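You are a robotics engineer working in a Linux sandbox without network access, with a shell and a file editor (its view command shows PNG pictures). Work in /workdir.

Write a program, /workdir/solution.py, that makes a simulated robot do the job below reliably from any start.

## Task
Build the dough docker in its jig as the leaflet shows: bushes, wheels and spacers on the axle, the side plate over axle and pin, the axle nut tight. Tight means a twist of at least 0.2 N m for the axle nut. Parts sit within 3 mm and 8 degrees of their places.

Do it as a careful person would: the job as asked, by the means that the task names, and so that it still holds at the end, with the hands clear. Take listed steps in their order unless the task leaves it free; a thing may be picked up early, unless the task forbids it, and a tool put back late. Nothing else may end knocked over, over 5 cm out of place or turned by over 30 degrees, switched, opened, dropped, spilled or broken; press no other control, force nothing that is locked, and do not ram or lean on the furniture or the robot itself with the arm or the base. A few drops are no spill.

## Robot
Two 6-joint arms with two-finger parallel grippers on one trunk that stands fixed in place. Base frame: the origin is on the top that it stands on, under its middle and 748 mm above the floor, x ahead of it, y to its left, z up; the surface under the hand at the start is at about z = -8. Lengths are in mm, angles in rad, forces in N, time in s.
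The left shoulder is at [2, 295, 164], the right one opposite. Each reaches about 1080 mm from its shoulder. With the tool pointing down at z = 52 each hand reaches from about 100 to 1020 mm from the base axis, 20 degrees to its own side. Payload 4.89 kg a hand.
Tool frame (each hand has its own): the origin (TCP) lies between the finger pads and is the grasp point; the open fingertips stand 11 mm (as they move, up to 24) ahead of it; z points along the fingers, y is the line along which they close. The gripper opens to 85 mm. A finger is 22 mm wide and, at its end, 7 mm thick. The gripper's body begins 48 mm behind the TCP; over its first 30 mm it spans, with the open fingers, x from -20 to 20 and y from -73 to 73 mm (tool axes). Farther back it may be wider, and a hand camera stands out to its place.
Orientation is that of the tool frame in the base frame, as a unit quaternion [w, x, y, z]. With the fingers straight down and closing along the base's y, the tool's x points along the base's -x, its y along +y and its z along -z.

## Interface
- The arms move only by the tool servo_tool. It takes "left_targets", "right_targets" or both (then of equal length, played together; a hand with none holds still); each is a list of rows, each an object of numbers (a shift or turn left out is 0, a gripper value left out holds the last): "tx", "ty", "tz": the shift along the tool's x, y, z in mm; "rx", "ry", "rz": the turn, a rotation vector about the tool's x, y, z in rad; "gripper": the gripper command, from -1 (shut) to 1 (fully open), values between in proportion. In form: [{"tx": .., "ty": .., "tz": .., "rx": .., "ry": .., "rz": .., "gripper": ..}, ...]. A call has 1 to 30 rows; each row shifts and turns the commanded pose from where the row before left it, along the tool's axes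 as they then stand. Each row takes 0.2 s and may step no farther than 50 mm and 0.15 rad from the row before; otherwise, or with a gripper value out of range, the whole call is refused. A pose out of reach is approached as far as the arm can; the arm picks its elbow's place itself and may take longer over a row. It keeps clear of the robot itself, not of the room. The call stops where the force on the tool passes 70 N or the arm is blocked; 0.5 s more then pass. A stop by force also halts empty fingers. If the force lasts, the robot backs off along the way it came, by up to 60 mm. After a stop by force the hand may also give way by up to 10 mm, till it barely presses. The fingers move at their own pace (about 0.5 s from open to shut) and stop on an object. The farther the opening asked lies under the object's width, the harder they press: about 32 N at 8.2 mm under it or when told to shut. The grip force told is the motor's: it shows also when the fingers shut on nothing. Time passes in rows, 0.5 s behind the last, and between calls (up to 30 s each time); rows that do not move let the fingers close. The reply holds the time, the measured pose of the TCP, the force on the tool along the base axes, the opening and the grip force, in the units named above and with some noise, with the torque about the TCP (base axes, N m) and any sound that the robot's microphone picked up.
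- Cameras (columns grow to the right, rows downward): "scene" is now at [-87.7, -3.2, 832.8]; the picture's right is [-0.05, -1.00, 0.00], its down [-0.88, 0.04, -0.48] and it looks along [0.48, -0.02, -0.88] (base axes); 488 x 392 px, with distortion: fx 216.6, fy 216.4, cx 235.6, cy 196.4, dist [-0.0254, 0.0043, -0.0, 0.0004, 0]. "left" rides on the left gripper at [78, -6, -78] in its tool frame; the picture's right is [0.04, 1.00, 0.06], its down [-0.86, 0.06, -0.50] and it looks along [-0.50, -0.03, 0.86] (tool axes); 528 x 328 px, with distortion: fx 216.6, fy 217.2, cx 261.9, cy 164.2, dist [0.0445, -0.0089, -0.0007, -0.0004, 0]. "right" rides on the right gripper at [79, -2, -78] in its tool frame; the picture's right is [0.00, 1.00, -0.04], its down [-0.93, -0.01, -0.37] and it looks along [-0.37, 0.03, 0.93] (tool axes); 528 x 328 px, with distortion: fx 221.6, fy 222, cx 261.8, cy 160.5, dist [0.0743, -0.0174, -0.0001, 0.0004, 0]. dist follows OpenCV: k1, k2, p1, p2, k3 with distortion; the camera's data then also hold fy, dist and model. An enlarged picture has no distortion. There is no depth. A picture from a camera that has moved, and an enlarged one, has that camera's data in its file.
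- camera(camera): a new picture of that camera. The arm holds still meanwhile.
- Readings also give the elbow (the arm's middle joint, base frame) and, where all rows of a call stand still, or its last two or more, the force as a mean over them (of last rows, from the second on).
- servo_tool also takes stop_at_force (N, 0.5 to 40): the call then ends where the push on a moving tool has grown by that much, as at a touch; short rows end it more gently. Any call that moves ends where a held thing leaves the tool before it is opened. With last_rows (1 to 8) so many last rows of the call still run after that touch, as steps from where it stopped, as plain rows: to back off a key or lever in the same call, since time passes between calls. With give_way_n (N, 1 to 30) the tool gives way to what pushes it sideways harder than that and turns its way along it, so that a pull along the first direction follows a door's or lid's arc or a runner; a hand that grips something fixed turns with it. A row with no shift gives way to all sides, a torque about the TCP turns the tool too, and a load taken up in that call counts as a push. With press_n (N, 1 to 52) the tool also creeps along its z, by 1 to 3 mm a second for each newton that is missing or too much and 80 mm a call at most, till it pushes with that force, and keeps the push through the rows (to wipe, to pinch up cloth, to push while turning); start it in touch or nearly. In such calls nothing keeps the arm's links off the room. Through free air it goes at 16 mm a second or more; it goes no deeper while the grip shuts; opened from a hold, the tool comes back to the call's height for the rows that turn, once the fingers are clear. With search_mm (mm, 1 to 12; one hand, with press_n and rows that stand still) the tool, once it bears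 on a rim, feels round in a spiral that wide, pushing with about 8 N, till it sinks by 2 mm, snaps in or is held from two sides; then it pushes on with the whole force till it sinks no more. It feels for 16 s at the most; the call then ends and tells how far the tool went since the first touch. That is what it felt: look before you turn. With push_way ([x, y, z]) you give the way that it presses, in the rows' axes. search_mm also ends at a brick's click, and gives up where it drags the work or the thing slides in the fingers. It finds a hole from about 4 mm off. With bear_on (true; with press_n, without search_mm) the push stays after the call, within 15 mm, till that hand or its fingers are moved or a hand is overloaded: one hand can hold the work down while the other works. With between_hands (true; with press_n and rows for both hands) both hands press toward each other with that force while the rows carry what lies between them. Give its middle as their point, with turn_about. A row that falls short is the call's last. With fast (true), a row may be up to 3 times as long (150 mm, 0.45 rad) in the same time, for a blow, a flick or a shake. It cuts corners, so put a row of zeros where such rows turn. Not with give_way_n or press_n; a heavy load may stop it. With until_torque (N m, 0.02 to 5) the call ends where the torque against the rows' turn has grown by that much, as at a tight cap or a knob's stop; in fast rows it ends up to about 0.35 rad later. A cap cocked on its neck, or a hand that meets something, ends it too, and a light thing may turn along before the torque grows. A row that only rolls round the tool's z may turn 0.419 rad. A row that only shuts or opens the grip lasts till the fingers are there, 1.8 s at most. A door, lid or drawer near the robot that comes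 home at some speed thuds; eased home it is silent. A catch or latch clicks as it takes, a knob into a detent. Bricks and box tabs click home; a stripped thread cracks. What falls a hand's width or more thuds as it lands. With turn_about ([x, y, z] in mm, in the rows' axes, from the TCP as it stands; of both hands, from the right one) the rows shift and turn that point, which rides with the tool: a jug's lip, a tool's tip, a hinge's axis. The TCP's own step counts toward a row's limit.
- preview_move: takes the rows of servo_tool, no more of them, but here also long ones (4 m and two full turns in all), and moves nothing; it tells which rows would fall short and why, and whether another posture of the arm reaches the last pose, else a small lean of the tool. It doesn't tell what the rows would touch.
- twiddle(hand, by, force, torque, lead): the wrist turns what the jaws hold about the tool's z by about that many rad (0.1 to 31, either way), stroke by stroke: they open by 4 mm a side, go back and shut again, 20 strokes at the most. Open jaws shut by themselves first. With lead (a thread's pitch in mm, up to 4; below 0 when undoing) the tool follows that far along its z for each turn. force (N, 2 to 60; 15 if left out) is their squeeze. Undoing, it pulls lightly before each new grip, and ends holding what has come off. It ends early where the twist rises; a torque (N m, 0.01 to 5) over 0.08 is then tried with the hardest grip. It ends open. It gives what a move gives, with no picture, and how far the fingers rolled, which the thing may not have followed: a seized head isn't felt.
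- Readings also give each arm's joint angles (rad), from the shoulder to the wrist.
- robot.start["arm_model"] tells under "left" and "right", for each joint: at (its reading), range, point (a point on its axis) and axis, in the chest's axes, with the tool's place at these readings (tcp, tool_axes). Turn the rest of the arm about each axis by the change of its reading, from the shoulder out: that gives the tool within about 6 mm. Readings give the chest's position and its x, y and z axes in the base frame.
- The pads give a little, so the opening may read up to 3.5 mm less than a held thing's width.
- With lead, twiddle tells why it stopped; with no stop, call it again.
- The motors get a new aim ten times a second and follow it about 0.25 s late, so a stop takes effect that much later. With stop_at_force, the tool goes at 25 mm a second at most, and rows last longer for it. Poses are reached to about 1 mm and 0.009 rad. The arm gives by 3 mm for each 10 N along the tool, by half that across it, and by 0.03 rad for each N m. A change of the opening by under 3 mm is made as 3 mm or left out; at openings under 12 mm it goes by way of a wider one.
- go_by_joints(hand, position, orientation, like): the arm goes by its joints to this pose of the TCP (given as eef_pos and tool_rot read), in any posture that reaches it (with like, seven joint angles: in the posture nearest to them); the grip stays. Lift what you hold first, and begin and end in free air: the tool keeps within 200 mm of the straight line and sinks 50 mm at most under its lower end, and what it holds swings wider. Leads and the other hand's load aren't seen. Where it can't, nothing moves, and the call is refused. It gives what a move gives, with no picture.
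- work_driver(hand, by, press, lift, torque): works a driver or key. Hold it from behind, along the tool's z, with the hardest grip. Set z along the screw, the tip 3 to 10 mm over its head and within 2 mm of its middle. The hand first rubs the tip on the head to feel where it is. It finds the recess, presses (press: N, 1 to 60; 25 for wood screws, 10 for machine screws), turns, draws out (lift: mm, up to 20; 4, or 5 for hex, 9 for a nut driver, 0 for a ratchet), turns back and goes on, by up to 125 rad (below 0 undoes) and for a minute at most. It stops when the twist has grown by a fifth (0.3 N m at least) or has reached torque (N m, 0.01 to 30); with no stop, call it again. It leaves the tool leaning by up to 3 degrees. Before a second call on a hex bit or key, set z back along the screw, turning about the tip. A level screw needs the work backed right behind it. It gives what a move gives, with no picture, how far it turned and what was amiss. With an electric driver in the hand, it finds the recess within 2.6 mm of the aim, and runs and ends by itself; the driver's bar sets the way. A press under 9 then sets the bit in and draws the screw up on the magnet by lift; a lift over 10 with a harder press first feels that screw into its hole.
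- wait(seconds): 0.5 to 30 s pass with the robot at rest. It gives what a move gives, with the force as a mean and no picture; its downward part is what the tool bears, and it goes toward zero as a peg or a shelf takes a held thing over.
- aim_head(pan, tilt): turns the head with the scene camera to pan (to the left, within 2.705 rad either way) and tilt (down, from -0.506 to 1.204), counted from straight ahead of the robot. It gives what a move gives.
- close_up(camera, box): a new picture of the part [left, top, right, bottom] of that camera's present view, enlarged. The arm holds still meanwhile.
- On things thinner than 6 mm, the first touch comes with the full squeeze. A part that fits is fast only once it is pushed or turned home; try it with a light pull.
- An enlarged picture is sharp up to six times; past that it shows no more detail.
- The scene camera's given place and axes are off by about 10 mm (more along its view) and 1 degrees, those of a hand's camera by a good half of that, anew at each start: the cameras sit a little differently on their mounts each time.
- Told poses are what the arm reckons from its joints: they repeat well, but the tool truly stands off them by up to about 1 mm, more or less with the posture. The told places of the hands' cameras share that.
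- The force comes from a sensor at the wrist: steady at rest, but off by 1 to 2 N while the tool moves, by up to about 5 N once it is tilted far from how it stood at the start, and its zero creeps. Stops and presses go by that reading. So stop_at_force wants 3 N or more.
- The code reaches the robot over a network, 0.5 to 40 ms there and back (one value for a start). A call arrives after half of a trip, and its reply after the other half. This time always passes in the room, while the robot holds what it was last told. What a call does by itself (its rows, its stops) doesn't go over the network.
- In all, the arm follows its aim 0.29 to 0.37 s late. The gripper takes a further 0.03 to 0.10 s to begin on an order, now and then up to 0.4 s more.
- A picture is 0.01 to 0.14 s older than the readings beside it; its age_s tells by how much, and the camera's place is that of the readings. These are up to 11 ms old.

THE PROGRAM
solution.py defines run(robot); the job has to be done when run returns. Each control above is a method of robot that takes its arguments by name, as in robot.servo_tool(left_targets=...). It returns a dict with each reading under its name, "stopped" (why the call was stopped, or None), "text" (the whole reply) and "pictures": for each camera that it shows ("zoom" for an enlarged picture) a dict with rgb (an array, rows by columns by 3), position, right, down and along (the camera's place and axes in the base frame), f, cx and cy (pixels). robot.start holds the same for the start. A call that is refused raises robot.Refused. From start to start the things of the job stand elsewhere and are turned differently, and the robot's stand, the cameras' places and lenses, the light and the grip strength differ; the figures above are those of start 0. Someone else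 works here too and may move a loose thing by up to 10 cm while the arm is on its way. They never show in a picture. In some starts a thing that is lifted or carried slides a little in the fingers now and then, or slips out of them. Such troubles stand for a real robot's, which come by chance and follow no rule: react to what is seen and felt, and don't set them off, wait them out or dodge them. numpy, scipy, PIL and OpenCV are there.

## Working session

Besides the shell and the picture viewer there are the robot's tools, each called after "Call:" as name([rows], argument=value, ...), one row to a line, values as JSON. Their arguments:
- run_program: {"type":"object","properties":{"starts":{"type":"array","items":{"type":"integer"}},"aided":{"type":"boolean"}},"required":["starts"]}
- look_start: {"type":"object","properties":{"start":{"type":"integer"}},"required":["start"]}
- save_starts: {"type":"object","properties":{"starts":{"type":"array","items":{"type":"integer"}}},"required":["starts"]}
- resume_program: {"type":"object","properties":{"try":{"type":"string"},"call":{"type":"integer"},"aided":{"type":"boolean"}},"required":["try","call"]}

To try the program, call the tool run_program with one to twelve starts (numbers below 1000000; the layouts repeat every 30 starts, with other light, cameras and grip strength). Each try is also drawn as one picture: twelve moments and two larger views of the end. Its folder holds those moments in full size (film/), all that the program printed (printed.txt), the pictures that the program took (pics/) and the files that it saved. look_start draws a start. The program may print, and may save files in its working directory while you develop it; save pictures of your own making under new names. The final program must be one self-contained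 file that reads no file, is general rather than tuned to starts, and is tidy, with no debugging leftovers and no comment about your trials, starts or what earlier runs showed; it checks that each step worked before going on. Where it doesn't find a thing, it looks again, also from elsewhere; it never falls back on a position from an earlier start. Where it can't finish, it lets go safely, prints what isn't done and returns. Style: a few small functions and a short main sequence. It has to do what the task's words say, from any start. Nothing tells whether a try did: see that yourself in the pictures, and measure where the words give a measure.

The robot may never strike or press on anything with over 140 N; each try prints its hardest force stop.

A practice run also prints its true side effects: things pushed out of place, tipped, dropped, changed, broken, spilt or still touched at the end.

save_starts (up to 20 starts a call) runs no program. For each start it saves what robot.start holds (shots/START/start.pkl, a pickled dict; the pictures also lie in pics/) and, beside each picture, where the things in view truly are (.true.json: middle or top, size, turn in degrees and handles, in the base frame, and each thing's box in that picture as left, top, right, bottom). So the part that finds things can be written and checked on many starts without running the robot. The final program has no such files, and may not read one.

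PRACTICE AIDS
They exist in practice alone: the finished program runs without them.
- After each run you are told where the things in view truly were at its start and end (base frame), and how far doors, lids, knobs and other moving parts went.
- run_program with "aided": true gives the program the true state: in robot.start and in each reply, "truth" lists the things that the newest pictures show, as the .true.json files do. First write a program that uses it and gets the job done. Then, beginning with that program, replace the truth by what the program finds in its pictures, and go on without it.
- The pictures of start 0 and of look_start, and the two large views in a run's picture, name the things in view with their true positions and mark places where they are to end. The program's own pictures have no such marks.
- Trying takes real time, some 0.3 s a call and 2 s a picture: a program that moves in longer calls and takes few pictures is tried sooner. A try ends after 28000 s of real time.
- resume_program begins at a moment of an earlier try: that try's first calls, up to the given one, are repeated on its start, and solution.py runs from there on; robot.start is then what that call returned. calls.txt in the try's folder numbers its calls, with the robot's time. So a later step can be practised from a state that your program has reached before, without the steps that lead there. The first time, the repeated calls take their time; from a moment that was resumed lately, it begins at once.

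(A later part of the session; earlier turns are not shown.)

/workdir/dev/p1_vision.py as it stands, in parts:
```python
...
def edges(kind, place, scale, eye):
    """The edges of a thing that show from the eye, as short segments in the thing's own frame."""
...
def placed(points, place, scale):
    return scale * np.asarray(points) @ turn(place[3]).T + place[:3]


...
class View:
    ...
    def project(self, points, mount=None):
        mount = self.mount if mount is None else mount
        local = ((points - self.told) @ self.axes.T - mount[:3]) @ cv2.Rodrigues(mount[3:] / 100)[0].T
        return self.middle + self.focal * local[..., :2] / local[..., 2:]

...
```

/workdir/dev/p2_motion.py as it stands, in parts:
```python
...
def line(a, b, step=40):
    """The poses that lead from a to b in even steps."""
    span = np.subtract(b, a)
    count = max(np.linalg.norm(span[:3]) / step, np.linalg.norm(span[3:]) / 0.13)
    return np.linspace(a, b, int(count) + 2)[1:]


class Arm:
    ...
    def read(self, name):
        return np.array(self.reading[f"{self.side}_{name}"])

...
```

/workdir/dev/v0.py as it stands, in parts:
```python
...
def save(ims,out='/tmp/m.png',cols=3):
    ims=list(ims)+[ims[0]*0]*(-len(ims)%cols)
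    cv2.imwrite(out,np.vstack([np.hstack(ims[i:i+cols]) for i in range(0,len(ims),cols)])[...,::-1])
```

```bash
cd /workdir && ls dev runs && cat dev/p0_head.py dev/p1_vision.py
```

```text
dev:
base.py
d3.pkl
d4.pkl
e1.py
e2.py
e3.py
e4.py
e5.py
mont.py
p0_head.py
p1_vision.py
p2_motion.py
p3_bench.py
t1.py
t2.py
t3.py
v0.py

runs:
002_start0
003_start0
004_start0
005_start0
006_start0
007_start5
008_start1
008_start10
008_start11
008_start2
008_start3
008_start30
008_start4
008_start6
008_start7
008_start8
008_start9
"""Build the dough docker in its jig: stack the roller, lay the side plate on, tighten the nut.

Lengths are in mm and angles in rad. A thing's place is (x, y, z of its foot, yaw). A tool pose is
(x, y, z, yaw, lean): fingers down at lean 0, and a positive lean brings the hand camera on top.
"""
import itertools

import cv2
import numpy as np
from scipy.ndimage import map_coordinates, maximum_filter
from scipy.optimize import least_squares
from scipy.spatial.distance import cdist
from scipy.spatial.transform import Rotation


class Trouble(Exception):
    """A step did not go as planned."""


def turn(yaw):
    c, s = np.cos(yaw), np.sin(yaw)
    return np.array([[c, -s, 0], [s, c, 0], [0, 0, 1]])


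def wrap(angle, period=2 * np.pi):
    return (angle + period / 2) % period - period / 2


def raised(pose, dz):
    pose = np.array(pose, float)
    pose[2] += dz
    return pose


# ---------------------------------------------------------------- the things' shapes

def circle(radius, z, x=0, y=0, count=32):
    angle = np.linspace(0, 2 * np.pi, count + 1)
    return np.c_[x + radius * np.cos(angle), y + radius * np.sin(angle), np.full(count + 1, z)]


def stroke(corners, count):
    sides = [np.linspace(a, b, count, endpoint=False) for a, b in zip(corners, corners[1:])]
    return np.vstack(sides + [corners[-1]])


def oblong(x0, x1, half, z, count=10):
    return stroke([(x0, -half, z), (x1, -half, z), (x1, half, z), (x0, half, z), (x0, -half, z)], count)


BORE = [(7.0, 0), (5.9, 1.2)]
SPIKE = stroke([(19, -2.8, 7.5), (27.6, -1.5, 7.5), (27.6, 1.5, 7.5), (19, 2.8, 7.5)], 3)

# A shape is a list of (outline, depth): a solid that reaches so far down from its outline, or at
# depth 0 only a line. All but the leaflet share one scale, which is measured at the jig.
SHAPES = {
    "bush": [(circle(9.1, 10, count=48), 10)] + [(circle(r, 10 - d, count=24), 0) for r, d in BORE],
    "spacer": [(circle(11.8, 10, count=48), 10)] + [(circle(r, 10 - d, count=24), 0) for r, d in BORE],
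    "wheel": [(circle(17.2, 14), 4)] + [(circle(r, 14 - d, count=20), 0) for r, d in BORE]
             + [(SPIKE @ turn(k * np.pi / 5), 0) for k in range(10)],
    "nut": [(circle(12.6, 15, count=48), 10), (circle(4.3, 15, count=16), 0), (circle(3.3, 14, count=16), 0)],
    "plate": [(oblong(-39, 39, 13, 5, 14), 5)] + [(circle(3.8, 5, x, count=20), 0) for x in (-26, 26)],
    "jig": [(oblong(-34.7, 205, 50, 14.4, 24), 0)]
           + [(circle(3.4, 17, x, y, 8), 0) for x in (-24, 110) for y in (-39, 39)]
           + [(stroke([(30, w, 22), (-w, w, 22), (-w, -w, 22), (30, -w, 22)], 6), 0) for w in (13, 23.4)],
    "frame": [(circle(5.15, 152.2), 30), (circle(3.1, 166.2, count=12), 14), (circle(1.9, 167.5, count=16), 0),
              (oblong(47, 57, 13, 151.8), 30), (circle(3.1, 160.4, 52, count=16), 8.6),
              (circle(2.0, 161.5, 52, count=16), 0)],
    "leaflet": [(stroke([(-97, -212, 3), (97, -212, 267), (97, 212, 267), (-97, 212, 3), (-97, -212, 3)], 40), 0)],
}
SYMMETRY = {"wheel": np.pi / 5, "plate": np.pi}
RADIUS = {"bush": 9.1, "spacer": 11.8, "wheel": 27.6, "nut": 13, "plate": 39}
HEIGHT = {"bush": 10, "spacer": 10, "wheel": 14, "nut": 15, "plate": 5}


def hidden(points, eye, outline, depth):
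    """Which points have this convex solid between them and the eye."""
    along = np.diff(outline, axis=0)
    normals = np.cross(along / np.linalg.norm(along, axis=1)[:, None], [0, 0, 1])
    limits = np.r_[(normals * outline[1:]).sum(1) - 0.05, outline[0, 2] - 1.5, depth - outline[0, 2]]
    normals = np.vstack([normals, [0, 0, 1], [0, 0, -1]])
    rate = (eye - points) @ normals.T + 1e-9
    crossing = (limits - points @ normals.T) / rate
    return np.where(rate < 0, crossing, 0).max(1) < np.where(rate > 0, crossing, 1).min(1)


def edges(kind, place, scale, eye):
    """The edges of a thing that show from the eye, as short segments in the thing's own frame."""
    eye, lines = turn(-place[3]) @ (eye - place[:3]) / scale, []
    for outline, depth in SHAPES[kind]:
        lines.append(outline)
        if 5 <= depth < 20:
            lines.append(outline - [0, 0, depth])
        if depth > 5:
            facing = np.cross(np.diff(outline, axis=0), eye - outline[1:])[:, 2] < 0
            lines += [stroke([p, p - [0, 0, depth]], int(depth / 3))
                      for p in outline[:-1][facing != np.roll(facing, 1)]]
    segments = np.vstack([np.stack([points[:-1], points[1:]], 1) for points in lines])
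    for outline, depth in SHAPES[kind]:
        if depth:
            segments = segments[~hidden(segments.mean(1), eye, outline, depth)]
    return segments


def placed(points, place, scale):
    return scale * np.asarray(points) @ turn(place[3]).T + place[:3]


# ---------------------------------------------------------------- seeing

def gradients(rgb):
    """The products xx, xy, yy of the colour gradients."""
    smooth = cv2.GaussianBlur(np.sqrt(rgb.astype(np.float32) + 8), (0, 0), 1)
    x, y = cv2.Sobel(smooth, -1, 1, 0) / 8, cv2.Sobel(smooth, -1, 0, 1) / 8
    return (x * x).sum(2), (x * y).sum(2), (y * y).sum(2)


def doubled(segments):
    """Cosine and sine of twice the angle of each segment's normal."""
    along = segments[:, 1] - segments[:, 0]
    angle = 2 * np.arctan2(along[:, 0], -along[:, 1])
    return np.c_[np.cos(angle), np.sin(angle)]


class View:
    """An enlarged picture. The mount corrects its camera's told place (mm) and axes (0.01 rad)."""

    def __init__(self, picture, mount):
        self.rgb, self.mount, self.told = picture["rgb"], mount, np.array(picture["position"])
        self.axes = np.array([picture["right"], picture["down"], picture["along"]])
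        self.focal, self.middle = picture["f"], np.array([picture["cx"], picture["cy"]])
        self.products = gradients(self.rgb)

    @property
    def eye(self):
        return self.told + self.mount[:3] @ self.axes

    def project(self, points, mount=None):
        mount = self.mount if mount is None else mount
        local = ((points - self.told) @ self.axes.T - mount[:3]) @ cv2.Rodrigues(mount[3:] / 100)[0].T
        return self.middle + self.focal * local[..., :2] / local[..., 2:]

    def shows(self, points):
        pixels = self.project(points)
        return ((pixels > 1) & (pixels < np.array(self.rgb.shape[1::-1]) - 2)).all(-1)

    def colour(self, points):
        column, row = self.project(points).T
        return np.array([map_coordinates(c, [row, column], float, 1, "nearest") for c in self.rgb.transpose(2, 0, 1)]).T

    def plan(self, corner, size, cell):
        """The edges' doubled directions, redrawn on a level grid that starts at this corner."""
        square = np.float32([[0, 0], [size[0], 0], size, [0, size[1]]])
        warp = cv2.getPerspectiveTransform(np.float32(self.project(corner + np.c_[square * cell, [0] * 4])), square)
        blur = 0.4 * cell * self.focal / np.linalg.norm(corner - self.eye)
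        rgb = cv2.GaussianBlur(self.rgb.astype(np.float32), (0, 0), blur)
        xx, xy, yy = gradients(cv2.warpPerspective(rgb, warp, size, borderValue=[np.nan] * 3))
        floor = 3 * np.nanmedian(np.append(xx + yy, 0)) + 1e-3
        return np.nan_to_num(np.dstack([xx - yy, 2 * xy]) / (xx + yy + floor)[..., None]).astype(np.float32)

    def match(self, kind, guess, scale, reach, yaws, cell):
        """(score, place) for each spot within reach of the guess where the shape fits, best first."""
        level = guess[2] + scale * np.mean([outline[:, 2].mean() for outline, _ in SHAPES[kind]])
        drawn, steps = [], int(reach / cell)
        for yaw in yaws:
            place = np.r_[guess[:3], yaw]
            rays = placed(edges(kind, place, scale, self.eye), place, scale) - self.eye
            drawn.append((self.eye + rays * (level - self.eye[2]) / rays[..., 2:])[..., :2] / cell)
        low = np.vstack(drawn).min((0, 1))
        width, height = (np.vstack(drawn).max((0, 1)) - low).astype(int) + 2
        field = self.plan(np.r_[(low - steps) * cell, level], (width + 2 * steps, height + 2 * steps), cell)
        scores = []
        for segments in drawn:
            column, row = np.round(segments.mean(1) - low).astype(int).T
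            weight = np.minimum(np.linalg.norm(segments[:, 1] - segments[:, 0], axis=1), 2)[:, None]
            template = np.zeros((height, width, 2), np.float32)
            np.add.at(template, (row, column), doubled(segments) * weight / weight.sum())
            scores.append(cv2.matchTemplate(field, template, cv2.TM_CCORR))
        best, which = np.max(scores, 0), np.argmax(scores, 0)
        peaks = sorted(zip(*np.nonzero(best == maximum_filter(best, 9))), key=lambda p: -best[p])[:8]
        return [(best[j, i], np.array([guess[0] + (i - steps) * cell, guess[1] + (j - steps) * cell, guess[2],
                                       yaws[which[j, i]]])) for j, i in peaks]

    def snap(self, kind, place, scale, reach):
        """For each edge of the shape: its point, the picture's edge next to it, its normal and a weight."""
        segments = edges(kind, place, scale, self.eye)
        pixels = self.project(placed(segments, place, scale))
        normal = (pixels[:, 1] - pixels[:, 0]) @ [[0, 1], [-1, 0]]
        normal /= np.linalg.norm(normal, axis=1)[:, None]
        offset = np.linspace(-2 * reach, 2 * reach, 41)
        probe = pixels.mean(1)[:, None] + offset[:, None] * normal[:, None]
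        xx, xy, yy = (map_coordinates(p, [probe[..., 1], probe[..., 0]], order=1) for p in self.products)
        nx, ny = normal[:, :1], normal[:, 1:]
        strength = np.sqrt(np.abs(xx * nx * nx + 2 * xy * nx * ny + yy * ny * ny))
        strength *= (strength == maximum_filter(strength, (1, 3), mode="constant", cval=np.inf))
        strength *= np.exp(-(offset / reach) ** 2 / 2)
        found = probe[np.arange(len(probe)), strength.argmax(1)]
        return segments.mean(1), found, normal * np.minimum(strength.max(1) / 0.15, 1)[:, None]

    def misfit(self, snapped, place, scale, mount=None):
        points, found, normal = snapped
        return ((self.project(placed(points, place, scale), mount) - found) * normal).sum(1)

    def refine(self, kind, place, scale):
        """The place, shifted and turned on its level till the shape lies on the picture's edges."""
        free = np.array([[1, 0, 0, 0], [0, 1, 0, 0], [0, 0, 0, 0.03 * (kind in (*SYMMETRY, "frame"))]])
        for reach in (3, 1.5):
            snapped = self.snap(kind, place, scale, reach)
            fit = least_squares(lambda x: np.r_[self.misfit(snapped, place + x @ free, scale), 0.1 * x],
                                np.zeros(3), loss="cauchy", f_scale=reach / 2)
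            place = place + fit.x @ free
        return place

    def score(self, kind, place, scale):
        """How well the picture's edges run along the shape's, from 0 (chance) to 1."""
        pixels = self.project(placed(edges(kind, place, scale, self.eye), place, scale))
        xx, xy, yy = (map_coordinates(p, pixels.mean(1).T[::-1], order=1) for p in self.products)
        floor = 3 * np.median(self.products[0] + self.products[2]) + 1e-3
        return np.mean((np.c_[xx - yy, 2 * xy] * doubled(pixels)).sum(1) / (xx + yy + floor))


class Camera:
    """One camera, with the correction of its mount and the jig's place as it sees it."""

    def __init__(self, robot, name, arm=None):
        self.robot, self.name, self.arm = robot, name, arm
        self.mount, self.jig = np.zeros(6), None
        self.lens = robot.start["pictures"][name]
        origin, axes = self.carrier()
        self.offset = (self.lens["position"] - origin) @ axes
        self.axes = np.array([self.lens[k] for k in ("right", "down", "along")]) @ axes

    def carrier(self):
        return (self.arm.read("eef_pos"), self.arm.axes) if self.arm else (np.zeros(3), np.eye(3))

    def look(self, points, margin):
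        """A close-up of these points and a level margin round them, or None if they are out of view."""
        points = np.vstack([np.atleast_2d(points) + margin * np.array([x, y, 0])
                            for x, y in ((1, 0), (0, 1), (-1, 0), (0, -1))])
        origin, axes = self.carrier()
        local = ((points - origin) @ axes - self.offset) @ self.axes.T
        pixels = [self.lens["cx"], self.lens["cy"]] + self.lens["f"] * local[:, :2] / local[:, 2:]
        size, middle = np.array(self.lens["rgb"].shape[1::-1]), (pixels.min(0) + pixels.max(0)) / 2
        if local[:, 2].min() < 20 or (middle < 0).any() or (middle > size).any():
            return None
        half = size / 2 * np.clip(1.08 * (np.ptp(pixels, axis=0) / size).max(), 1 / 6, 0.95)
        middle = np.clip(middle, half, size - half)
        reply = self.robot.close_up(camera=self.name, box=[float(v) for v in np.r_[middle - half, middle + half]])
        return View(reply["pictures"]["zoom"], self.mount)

    def look_at(self, kind, place, scale, margin):
        return self.look(placed(np.vstack([outline for outline, _ in SHAPES[kind]]), place, scale), margin)
```

```bash
cd /workdir && cat dev/p2_motion.py dev/p3_bench.py dev/e5.py dev/mont.py
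```

```text
# ---------------------------------------------------------------- the arms

SIDE = {"left": 1, "right": -1}
OTHER = {"left": "right", "right": "left"}
DOWN = np.diag([-1.0, 1.0, -1.0])
UPPER_ARM, FOREARM, WRIST_OFFSET, WRIST_LINK, TOOL_LENGTH = 425, 392, 134, 100, 242
JOINT_LIMITS = np.array([[-2.2, -1.5, 0.3, -1.0, 0.4, -2.95], [2.2, 1.7, 2.76, 4.6, 2.75, 2.95]])
MAST = [((0, 0, 20), (0, 0, 170), 48), ((-20, 0, 200), (-110, 0, 800), 45)]
ROW_KEYS = ("tx", "ty", "tz", "rx", "ry", "rz")


def tool_axes(pose):
    return turn(pose[3]) @ DOWN @ Rotation.from_euler("y", pose[4]).as_matrix()


def fingertip(gap):
    """How far the fingertips stand ahead of the TCP at this opening."""
    return np.interp(gap, [0, 22, 35, 50, 65, 75, 85], [24, 24.2, 23.3, 21.1, 17.8, 14.8, 11])


def balls(capsules):
    """Rows of (x, y, z, radius) that fill the given (end, end, radius) capsules."""
    return np.vstack([np.linspace([*a, r], [*b, r], int(np.linalg.norm(np.subtract(a, b)) / r) + 2)
                      for a, b, r in capsules])


def hand_balls(pose, gap):
    half, tip = gap / 2, fingertip(gap)
    capsules = [((0, -25, -68), (0, 25, -68), 20), ((0, 0, -112), (0, 0, -260), 43),
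                ((-45, 0, -98), (-45, 0, -115), 23), ((45, 0, -108), (86, 0, -92), 25)]
    for s in (-1, 1):
        capsules += [((-8, s * (half + 4), tip - 4), (8, s * (half + 4), tip - 4), 4),
                     ((0, s * (half + 7), tip - 14), (0, s * (half + 7), tip - 45), 9),
                     ((0, s * (half + 15), tip - 52), (0, s * (46 + half / 4), -60), 17)]
    body = balls(capsules)
    body[:, :3] = body[:, :3] @ tool_axes(pose).T + pose[:3]
    return body


def gap_between(a, b):
    return (cdist(a[:, :3], b[:, :3]) - a[:, 3:] - b[:, 3]).min()


def line(a, b, step=40):
    """The poses that lead from a to b in even steps."""
    span = np.subtract(b, a)
    count = max(np.linalg.norm(span[:3]) / step, np.linalg.norm(span[3:]) / 0.13)
    return np.linspace(a, b, int(count) + 2)[1:]


class Arm:
    """One arm: its readings, its geometry and its moves."""

    def __init__(self, robot, side):
        self.robot, self.side, self.reading = robot, side, robot.start
        self.base = np.add(robot.start["chest position"], robot.start["arm_model"][side]["point"][0])

    def read(self, name):
        return np.array(self.reading[f"{self.side}_{name}"])

    @property
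    def gap(self):
        return float(self.read("finger_gap"))

    @property
    def axes(self):
        return Rotation.from_quat(np.roll(self.read("tool_rot"), -1)).as_matrix()

    @property
    def pose(self):
        axes = self.axes
        yaw, lean = np.arctan2(-axes[0, 1], axes[1, 1]), np.arctan2(axes[2, 0], -axes[2, 2])
        return self.unwound([*self.read("eef_pos"), yaw, lean])

    def unwound(self, pose):
        """The same pose, with its yaw counted from the middle of the wrist's range."""
        pose, (joints, _) = np.array(pose, float), self.posture(pose)
        middle = SIDE[self.side] * (joints[5] - joints[0])
        pose[3] = middle + wrap(pose[3] - middle)
        return pose

    def posture(self, pose):
        """The joint angles at this pose, elbow up, and the links as capsules from the base out."""
        mirror, axes = np.diag([1, -SIDE[self.side], 1]), tool_axes(pose)
        wrist = pose[:3] - TOOL_LENGTH * axes[:, 2]
        x, y, z = mirror @ (wrist - self.base)
        ahead = np.sqrt(max(x * x + y * y - WRIST_OFFSET ** 2, 0))
        pan = np.arctan2(y, x) - np.arctan2(WRIST_OFFSET, ahead)
        rest = turn(-pan) @ mirror @ axes @ mirror @ DOWN
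        pitch, bend, roll = Rotation.from_matrix(rest).as_euler("YXZ")
        out, up = ahead - WRIST_LINK * np.cos(pitch), z + WRIST_LINK * np.sin(pitch)
        fold = np.arccos(np.clip((out ** 2 + up ** 2 - UPPER_ARM ** 2 - FOREARM ** 2)
                                 / (2 * UPPER_ARM * FOREARM), -1, 1))
        lift = np.arctan2(out, up) - np.arctan2(FOREARM * np.sin(fold), UPPER_ARM + FOREARM * np.cos(fold))
        ex, ez = UPPER_ARM * np.sin(lift), UPPER_ARM * np.cos(lift)
        links = [((0, 0, -130), (0, 0, 0), 72), ((0, 0, 0), (0, 155, 0), 62), ((0, 138, 0), (ex, 138, ez), 52),
                 ((ex, 25, ez), (ex, 145, ez), 60), ((ex, 7, ez), (out, 7, up), 42),
                 ((out, -10, up), (out, WRIST_OFFSET, up), 45),
                 ((out, WRIST_OFFSET, up), (ahead, WRIST_OFFSET, z), 48)]
        frame = mirror @ turn(pan)
        return (np.array([pan, lift, fold, lift + fold - pitch, np.pi / 2 - bend, -roll]),
                [(self.base + frame @ a, self.base + frame @ b, r) for a, b, r in links])

    def rows(self, poses):
        """The argument of servo_tool that leads from here through these poses."""
        rows, place, axes = [], self.read("eef_pos"), self.axes
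        for pose in poses:
            twist = Rotation.from_matrix(axes.T @ tool_axes(pose)).as_rotvec()
            rows.append(dict(zip(ROW_KEYS, map(float, [*(axes.T @ (pose[:3] - place)), *twist]))))
            place, axes = pose[:3], tool_axes(pose)
        return {f"{self.side}_targets": rows}

    def reaches(self, poses):
        thinned = poses[::-(len(poses) // 30 + 1)][::-1]
        return "fall short" not in self.robot.preview_move(**self.rows(thinned))["text"]

    def call(self, control, **arguments):
        """Use a control that moves this arm; tell why it stopped, or None."""
        self.reading = getattr(self.robot, control)(**arguments)
        return self.reading["stopped"]

    def follow(self, poses):
        for first in range(0, len(poses), 30):
            stop = self.call("servo_tool", **self.rows(poses[first:first + 30]))
            if stop:
                raise Trouble(stop)
        if np.linalg.norm(self.pose[:3] - poses[-1][:3]) > 4:
            raise Trouble(f"the {self.side} hand fell short")

    def move(self, pose, step=25):
        self.follow(line(self.pose, self.unwound(pose), step))

    def feel(self, pose, force, step=3):
        """Move straight toward the pose; tell whether a touch ended the move."""
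        step = max(step, np.linalg.norm(pose[:3] - self.pose[:3]) / 29)
        rows = self.rows(line(self.pose, self.unwound(pose), step))
        stop = self.call("servo_tool", **rows, stop_at_force=force)
        if stop and "force" not in stop:
            raise Trouble(stop)
        return bool(stop)

    def grip(self, gap):
        self.call("servo_tool", **{f"{self.side}_targets": [{"gripper": float(min(gap, 85) / 42.5 - 1)}]})


# ---------------------------------------------------------------- the bench

# Boxes (x0, x1, half width, height) that enclose the jig with the docker, and the leaning leaflet.
BULK = {"jig": [(-35, 205, 50, 17), (-24, 200, 24, 24), (-28, 57, 28, 140), (-13, 65, 13, 168), (57, 202, 26, 108)],
        "leaflet": [(x - 101, 100, 214, 1.38 * (x + 16)) for x in range(0, 194, 16)]}
LOOKOUTS = [(500, 400, 400, 0), (440, 160, 420, 0), (330, 500, 400, 0), (380, 330, 330, 2.0), (380, 330, 330, -2.0)]
HOVER = 62


class Bench:
    """The robot at its table: what is known to stand where, and the ways between."""

    def __init__(self, robot):
        self.robot = robot
        self.arms = {side: Arm(robot, side) for side in SIDE}
        self.cameras = {name: Camera(robot, name, self.arms.get(name)) for name in (*SIDE, "scene")}
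        self.scale, self.table, self.fixtures = 0.97, -5.0, {}
        self.parts, self.wood = [], np.empty((0, 3))
        self.random = np.random.default_rng(0)

    def room(self, body):
        """How far these balls keep from the jig and the leaflet."""
        room = np.inf
        for name, (place, scale) in self.fixtures.items():
            x, y, z = ((body[:, :3] - place[:3]) @ turn(place[3])).T[:, :, None]
            x0, x1, half, height = scale * np.array(BULK[name]).T
            outside = np.maximum([np.maximum(x0 - x, x - x1), abs(y) - half, z - height], 0)
            room = min(room, (np.linalg.norm(outside, axis=0) - body[:, 3:]).min())
        return room

    def clearance(self, arm, pose, gap):
        """How far the arm keeps from the fixtures and the robot at this pose; below 0 if out of reach."""
        joints, links = arm.posture(pose)
        if (joints < JOINT_LIMITS[0]).any() or (joints > JOINT_LIMITS[1]).any():
            return -100
        other = self.arms[OTHER[arm.side]]
        hand, wrist = hand_balls(pose, gap), balls(links[5:])
        whole = np.vstack([hand, wrist, balls(links[2:5])])
        rest = np.vstack([balls(other.posture(other.pose)[1] + MAST), hand_balls(other.pose, 85)])
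        return min(self.room(whole), gap_between(whole, rest) - 10,
                   gap_between(np.vstack([hand, wrist]), balls(links[:3])), gap_between(hand, balls(links[4:5])) + 15)

    def routes(self, start, goal):
        """Ways from start to goal as lists of corners, the plainest first."""
        yield [start, goal]
        for height in max(start[2], goal[2]) + np.array([0, 60, 130, 200]):
            for share in (0.7, 0.4, 0):
                low = start + share * (goal - start) * [1, 1, 0, 1, 1]
                yield [start, low, raised(low, height - start[2]), raised(goal, height - goal[2]), goal]
        for spread in np.linspace(0.2, 1, 1500):
            a, b = spread * self.random.normal([40, 0, 120, 0, 0], [110, 110, 80, 0.6, 0.3], (2, 5))
            yield [start, start + a, goal + b, goal]

    def go(self, arm, goal):
        """Bring the hand to the pose by a way that is clear and stays above the loose things."""
        start, goal = arm.pose, arm.unwound(goal)
        if (abs(goal - start) < [1, 1, 1, 0.01, 0.01]).all():
            return
        needed = min(25, *(self.clearance(arm, pose, arm.gap) - 3 for pose in (start, goal)))
        lowest = min(start[2], goal[2]) - 1
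        for corners in self.routes(start, goal):
            poses = np.vstack([line(a, b) for a, b in zip(corners, corners[1:])])
            if (all(p[2] > lowest and self.clearance(arm, p, arm.gap) > needed for p in poses)
                    and arm.reaches(poses)):
                return arm.follow(poses)
        raise Trouble(f"the {arm.side} hand finds no clear way")

    def park(self, arm, lookout=LOOKOUTS[0]):
        x, y, z, yaw = lookout
        self.go(arm, np.array([x, SIDE[arm.side] * y, z, SIDE[arm.side] * yaw, 0]))


import pickle,time
np.set_printoptions(precision=2,suppress=True,linewidth=150)
def run(robot):
    pics=[]; tag=[None]; truth=[]; orig=robot.close_up
    class R:
        def __getattr__(s,k): return getattr(robot,k)
        def close_up(s,**a):
            r=orig(**a); pics.append((tag[0],r['pictures']['zoom'])); truth.append(r.get('truth')); return r
    t0=time.time()
    b=Bench(R()); sc=b.cameras['scene']
    for k,lk in enumerate(LOOKOUTS[:2][::-1]):
        for s in (SIDE if robot.start['left_eef_pos'][1]<-robot.start['right_eef_pos'][1] else ('right','left')): b.park(b.arms[s],lk)
        robot.camera(camera='scene')
        for x in (30,270,510):
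            for y in ((-480,-240,0,240,480) if k else (-480,-240,240,480)):
                tag[0]=('cell',x,y,k); sc.look([x,y,0],160)
    tag[0]=('wide',); sc.look([350,0,0],350)
    tag[0]=('leaflet',); sc.look([[550,0,0],[700,0,250]],380)
    T={t['name']:t for tt in truth if tt for t in tt}
    if 'docker frame' in T:
        f=T['docker frame']; l=T['leaflet']; b.scale=f['size'][1]/200; b.table=l['foot_top_z'][0]
        tag[0]=('leafzoom',); sc.look_at('leaflet',np.r_[l['centre'][:2],b.table,np.radians(l['yaw']+90)],l['size'][0]/424,5)
        yaw=np.radians(f['yaw']+90); jig=np.r_[np.r_[f['centre'][:2],b.table]-turn(yaw)@[87*b.scale,0,0],yaw]
        tag[0]=('jig','scene'); sc.look_at('jig',jig,b.scale,40)
        b.fixtures={'jig':(jig,b.scale),'leaflet':(np.r_[l['centre'][:2],b.table,np.radians(l['yaw']+90)],l['size'][0]/424)}
        for s,arm in b.arms.items():
            cam=b.cameras[s]
            for dy,lean,off in ((0,0,(60,0,110)),(0,0,(-10,0,55)),(1.3,0,(0,0,55)),(1.3,0.5,(0,0,55)),(-1.3,0,(0,0,55)),(-1.3,-0.4,(0,0,55))):
                pose=np.r_[0,0,0,yaw+dy*SIDE[s],lean]; pose[:3]=placed([26,0,155],jig,b.scale)-tool_axes(pose)@off
                print(s,pose,b.clearance(arm,pose,85))
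                try: b.go(arm,pose)
                except Trouble as e: print(e); continue
                for kind in ('jig','frame'):
                    tag[0]=(kind,s); cam.look_at(kind,jig,b.scale,20)
            b.park(arm)
    pickle.dump(dict(pics=pics,truth=truth,fix=b.fixtures,start=robot.start),open('d5.pkl','wb'))
    print('real',time.time()-t0)
import sys,glob
from PIL import Image,ImageDraw
def mont(fs,out='/tmp/m.png',cols=3,scale=1.0):
    ims=[Image.open(f).convert('RGB') for f in fs]
    W=max(i.width for i in ims);H=max(i.height for i in ims)
    m=Image.new('RGB',(W*cols,H*((len(ims)+cols-1)//cols)))
    d=ImageDraw.Draw(m)
    for i,im in enumerate(ims):
        m.paste(im,((i%cols)*W,(i//cols)*H)); d.text(((i%cols)*W+3,(i//cols)*H+3),fs[i].split('/')[-1],fill=(255,255,0))
    if scale!=1: m=m.resize((int(m.width*scale),int(m.height*scale)),Image.LANCZOS)
    m.save(out)
if __name__=='__main__':
    run=sys.argv[1]
    if run=='last': run=sorted(glob.glob('/workdir/runs/*'))[-1]
    else: run=sorted(glob.glob('/workdir/runs/'+run+'*'))[-1]
    fs=[f for f in sorted(glob.glob(run+'/pics/*.png')) if not f.split('/')[-1].startswith('000')]
    a,b=(int(sys.argv[2]),int(sys.argv[3])) if len(sys.argv)>3 else (0,99)
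    mont(fs[a:b],cols=int(sys.argv[4]) if len(sys.argv)>4 else 3,scale=float(sys.argv[5]) if len(sys.argv)>5 else 1)
```

```bash
cd /workdir && cat dev/e4.py; cat dev/base.py; cat dev/t3.py | head -80; ls runs/008_start1 runs/008_start1/pics | head -100; ls shots
```

```text
def run(robot):
    g = Rig(robot); data=[]
    def shot(h,X,k,name):
        z=g.zoom(h,X,k); data.append(dict(name=name,hand=h,pic=z,pose=g.pose(h),X=np.array(X,float),q=g.last[h+'_joint angles']))
    g.mount('left');g.mount('right')
    g.move('left',[400,420,330],down(0)); h='right'
    ax=np.array([251.5,-61.9,154.])
    def pick(X,yaw,w,z,name,tilt=0):
        g.move(h,[*X,230],down(yaw,tilt),grip=w+14); g.move(h,[*X,60]); shot(h,[*X,0],3,name); g.move(h,[*X,z],step=10,hold=1)
        g.grip(h,0); g.show(h,'grip '+name); shot(h,[*X,0],3,name+'_in')
        g.move(h,[*X,230])
    def thread(name,off):
        g.move(h,ax+[0,0,70],down(-0.1)); shot(h,ax+[0,0,25],2,name+'_hover')
        g.move(h,ax+[0,0,off+12],step=15,hold=1); g.show(h,'above')
        g.move(h,ax+[0,0,-42],step=2,stop_at_force=8); g.show(h,'down')
        g.grip(h,g.last[h+'_finger_gap']+12); g.show(h,'open')
        g.move(h,ax+[0,0,60],step=20); g.show(h,'up'); shot(h,[251.5,-62,40],3,name+'_stack')
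    pick([364,50],0,18,17.5,'bush'); thread('bush',20)
    pick([225,121],np.radians(129-108),50,14.5,'wheel'); thread('wheel',16)
    pick([178,-6],0,23,17.5,'spacer'); thread('spacer',20)
    pick([249.5,42.8],-1.72+np.pi,25,17,'plate')
    c=np.array([276.4,-64.5,154])
    g.move(h,c+[0,0,70],down(-0.103)); shot(h,c+[0,0,25],2,'plate_hover')
    g.move(h,c+[0,0,30],step=15,hold=1); g.show(h,'above')
    g.move(h,c+[0,0,0],step=1.5,stop_at_force=8); g.show(h,'down')
    g.grip(h,40); g.move(h,c+[0,0,70]); shot(h,c,3,'plate_on')
    pick([149+6.5,-218],0,25,18.5,'nut',0.3)
    g.move(h,[266.5,-190,230]); g.move(h,[266.5,-190,30]); g.move(h,[266.5,-190,10],step=1.5,stop_at_force=4); g.show(h,'put'); g.grip(h,40); g.move(h,[266.5,-190,230])
    pick([260,-190],0,25,20,'nut2')
    g.move(h,ax+[0,0,70],down(-0.1)); shot(h,ax+[0,0,25],2,'nut_hover')
    g.move(h,ax+[0,0,35],step=15,hold=1); g.show(h,'above')
    g.move(h,ax+[0,0,10],step=1,stop_at_force=5); g.show(h,'down')
    shot(h,ax,3,'nut_on')
    for k in range(5):
        g.last=robot.twiddle(hand=h,by=20,lead=1.0,torque=0.35); g.show(h,'tw'); shot(h,ax,3,'nut_on')
        if 'twist' in g.last['text']: break
    g.move(h,ax+[0,0,70]); shot(h,ax,3,'nut_on')
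    pickle.dump(dict(data=data,m=g.m),open('d4.pkl','wb'))
import numpy as np, cv2, time, pickle
from scipy.spatial.transform import Rotation as Rot
np.set_printoptions(precision=3, suppress=True, linewidth=160)
DOWN = np.diag([-1.0, 1.0, -1.0])
def down(yaw=0.0, tilt=0.0):
    return Rot.from_euler('z', yaw).as_matrix() @ DOWN @ Rot.from_euler('y', tilt).as_matrix()
class Rig:
    def __init__(s, robot):
        s.robot = robot; s.last = robot.start; s.cams = dict(robot.start.get('pictures') or {})
    def pose(s, h):
        q = s.last[h+'_tool_rot']
        return np.array(s.last[h+'_eef_pos']), Rot.from_quat([*q[1:], q[0]]).as_matrix()
    def rows(s, h, rows, **o):
        s.last = s.robot.servo_tool(**{h+'_targets': rows}, **o); return s.last
    def move(s, h, p=None, R=None, step=40, grip=None, hold=0, **o):
        p0, R0 = s.pose(h)
        p = p0 if p is None else np.array(p, float); R = R0 if R is None else R
        rv = Rot.from_matrix(R0.T @ R).as_rotvec()
        n = int(max(1, np.ceil(np.linalg.norm(p-p0)/step), np.ceil(np.linalg.norm(rv)/0.14)))
        rows = []
        for k in range(n):
            Rk = R0 @ Rot.from_rotvec(rv*k/n).as_matrix()
            rows.append(dict(zip(('tx','ty','tz','rx','ry','rz'), map(float, [*(Rk.T@(p-p0)/n), *(rv/n)]))))
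        if grip is not None: rows[0]['gripper'] = grip/42.5-1
        rows += [{'tx':0.0}]*hold
        for i in range(0, len(rows), 30):
            r = s.rows(h, rows[i:i+30], **o)
            if r['stopped']: break
        return r
    def grip(s, h, w):
        return s.rows(h, [{'gripper': w/42.5-1}])
    def show(s, h, tag=''):
        r = s.last
        print(tag, 't', r['t'], r[h+'_eef_pos'], r[h+'_tool_rot'], 'F', r[h+'_ft_force'], 'T', r[h+'_wrist_torque'], 'gap', r[h+'_finger_gap'], r[h+'_grasp_force'], 'stop', r['stopped'], [l for l in r['text'].split('\n') if not l.startswith(('left_','right_','t:','chest','head','stopped','left joints','right joints'))])
    def mount(s, h):
        if not hasattr(s,'m'): s.m={}
        if h not in s.m:
            c = s.robot.camera(camera=h)['pictures'][h]; p,R = s.pose(h)
            s.m[h] = (R.T@(c['position']-p), np.array([c['right'],c['down'],c['along']])@R, c)
        return s.m[h]
    def zoom(s, h, X, k):
        t,A,c = s.mount(h); p,R = s.pose(h)
        v = A@(R.T@(np.array(X,float)-p)-t)
        uv = cv2.projectPoints(v[None], np.zeros(3), np.zeros(3), np.array([[c['f'],0,c['cx']],[0,c['fy'],c['cy']],[0,0,1]]), np.array(c['dist'],float))[0].ravel()
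        H,W = c['rgb'].shape[:2]; w,hh = W/k/2,H/k/2
        u = np.clip(uv[0],w,W-w); v = np.clip(uv[1],hh,H-hh)
        r = s.robot.close_up(camera=h, box=[float(u-w),float(v-hh),float(u+w),float(v+hh)])
        return r['pictures']['zoom']
def path_rows(p0,R0,way):
    rows=[]
    for p,R in way:
        p=np.array(p,float)
        rows.append(dict(zip(('tx','ty','tz','rx','ry','rz'), map(float,[*(R0.T@(p-p0)),*Rot.from_matrix(R0.T@R).as_rotvec()]))))
        p0,R0=p,R
    return rows
exec(open('p0_head.py').read()+open('p2_motion.py').read())
import pickle,types,time
np.set_printoptions(precision=3,suppress=True)
rb=types.SimpleNamespace(start=pickle.load(open('../shots/0/start.pkl','rb')))
for d in pickle.load(open('d3.pkl','rb'))['data'][::4]:
    a=Arm(rb,d['hand']); p,R=d['pose']
    a.reading={d['hand']+'_eef_pos':p,d['hand']+'_tool_rot':np.roll(Rotation.from_matrix(R).as_quat(),1)}
    print(d['hand'],a.pose,a.posture(a.pose)[0]-np.delete(d['q'],2))
P=a.pose
t=time.time()
for i in range(100): a.posture(P)
print((time.time()-t)*10); t=time.time()
for i in range(100): hand_balls(P,30)
print((time.time()-t)*10,len(hand_balls(P,30)))
for s in range(12):
    st=pickle.load(open(f'../shots/{s}/start.pkl','rb')); print(st['arm_model']['left']['point'][0],st['arm_model']['right']['point'][0],[(np.round(Arm(types.SimpleNamespace(start=st),h).axes.T@(st['pictures'][h]['position']-st[h+'_eef_pos'])),st['pictures'][h]['along'].round(2)) for h in SIDE])
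runs/008_start1:
calls.txt
d5.pkl
film
film.png
pics
printed.txt
solution.py

runs/008_start1/pics:
000_left.json
000_left.png
000_right.json
000_right.png
000_scene.json
000_scene.png
005_scene.json
005_scene.png
006_zoom.json
006_zoom.png
007_zoom.json
007_zoom.png
008_zoom.json
008_zoom.png
009_zoom.json
009_zoom.png
010_zoom.json
010_zoom.png
011_zoom.json
011_zoom.png
012_zoom.json
012_zoom.png
013_zoom.json
013_zoom.png
014_zoom.json
014_zoom.png
015_zoom.json
015_zoom.png
016_zoom.json
016_zoom.png
017_zoom.json
017_zoom.png
022_scene.json
022_scene.png
023_zoom.json
023_zoom.png
024_zoom.json
024_zoom.png
025_zoom.json
025_zoom.png
026_zoom.json
026_zoom.png
027_zoom.json
027_zoom.png
028_zoom.json
028_zoom.png
029_zoom.json
029_zoom.png
030_zoom.json
030_zoom.png
031_zoom.json
031_zoom.png
032_zoom.json
032_zoom.png
033_zoom.json
033_zoom.png
034_zoom.json
034_zoom.png
035_zoom.json
035_zoom.png
036_zoom.json
036_zoom.png
037_zoom.json
037_zoom.png
038_zoom.json
038_zoom.png
039_zoom.json
039_zoom.png
040_zoom.json
040_zoom.png
041_zoom.json
041_zoom.png
044_zoom.json
044_zoom.png
045_zoom.json
045_zoom.png
049_zoom.json
049_zoom.png
050_zoom.json
050_zoom.png
053_zoom.json
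053_zoom.png
054_zoom.json
054_zoom.png
057_zoom.json
057_zoom.png
058_zoom.json
058_zoom.png
062_zoom.json
062_zoom.png
0
1
10
11
2
3
4
5
6
7
8
9
```

```bash
cd /workdir && cat > dev/lib.py <<'E'
import sys,glob,pickle,time,os
src=''.join(open(f'/workdir/dev/{f}.py').read() for f in ('p0_head','p1_vision','p2_motion','p3_bench'))
exec(compile(src,'sol','exec'))
np.set_printoptions(precision=2,suppress=True,linewidth=170)
from PIL import Image,ImageDraw
def load5():
    D={}
    for f in sorted(glob.glob('/workdir/runs/00[78]*/d5.pkl')):
        D[int(f.split('start')[1].split('/')[0])]=pickle.load(open(f,'rb'))
    return dict(sorted(D.items()))
def sheet(ims,cols=3,scale=1,out='/tmp/m.png',labels=None):
    ims=[Image.fromarray(np.uint8(i)) for i in ims]
    W=max(i.width for i in ims);H=max(i.height for i in ims)
    m=Image.new('RGB',(W*cols,H*((len(ims)+cols-1)//cols))); d=ImageDraw.Draw(m)
    for i,im in enumerate(ims):
        m.paste(im,((i%cols)*W,(i//cols)*H))
        if labels: d.text(((i%cols)*W+3,(i//cols)*H+3),str(labels[i]),fill=(255,255,0))
    if scale!=1: m=m.resize((int(m.width*scale),int(m.height*scale)),Image.LANCZOS)
    m.save(out)
def draw(im,v,kind,place,scale,col=(0,255,0)):
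    for s in v.project(placed(edges(kind,place,scale,v.eye),place,scale)):
        if np.abs(s).max()<5000: cv2.line(im,tuple(np.int32(s[0]*16)),tuple(np.int32(s[1]*16)),col,1,cv2.LINE_AA,4)
E
cat > /tmp/a.py <<'E'
exec(open('/workdir/dev/lib.py').read())
D=load5()
ims=[];lab=[]
for s,d in D.items():
    for t,p in d['pics']:
        if t==('leafzoom',): ims.append(p['rgb']);lab.append(s)
sheet(ims,4,1,labels=lab)
print(D[1]['truth'][0][:3])
E
python3 /tmp/a.py
```

```text
[{'name': 'pin wheel', 'centre': [383.0, 175.0, 5.0], 'size': [53.0, 51.0, 13.0], 'yaw': -147.0, 'tilt': 0, 'foot_top_z': [-2.0, 11.0]}, {'name': 'spacer ring', 'centre': [201.0, -41.0, 3.0], 'size': [23.0, 22.0, 10.0], 'yaw': -176.0, 'tilt': 0, 'foot_top_z': [-2.0, 7.0]}, {'name': 'pin wheel', 'centre': [249.0, -151.0, 5.0], 'size': [53.0, 51.0, 13.0], 'yaw': 42.0, 'tilt': 0, 'foot_top_z': [-2.0, 11.0]}]
```

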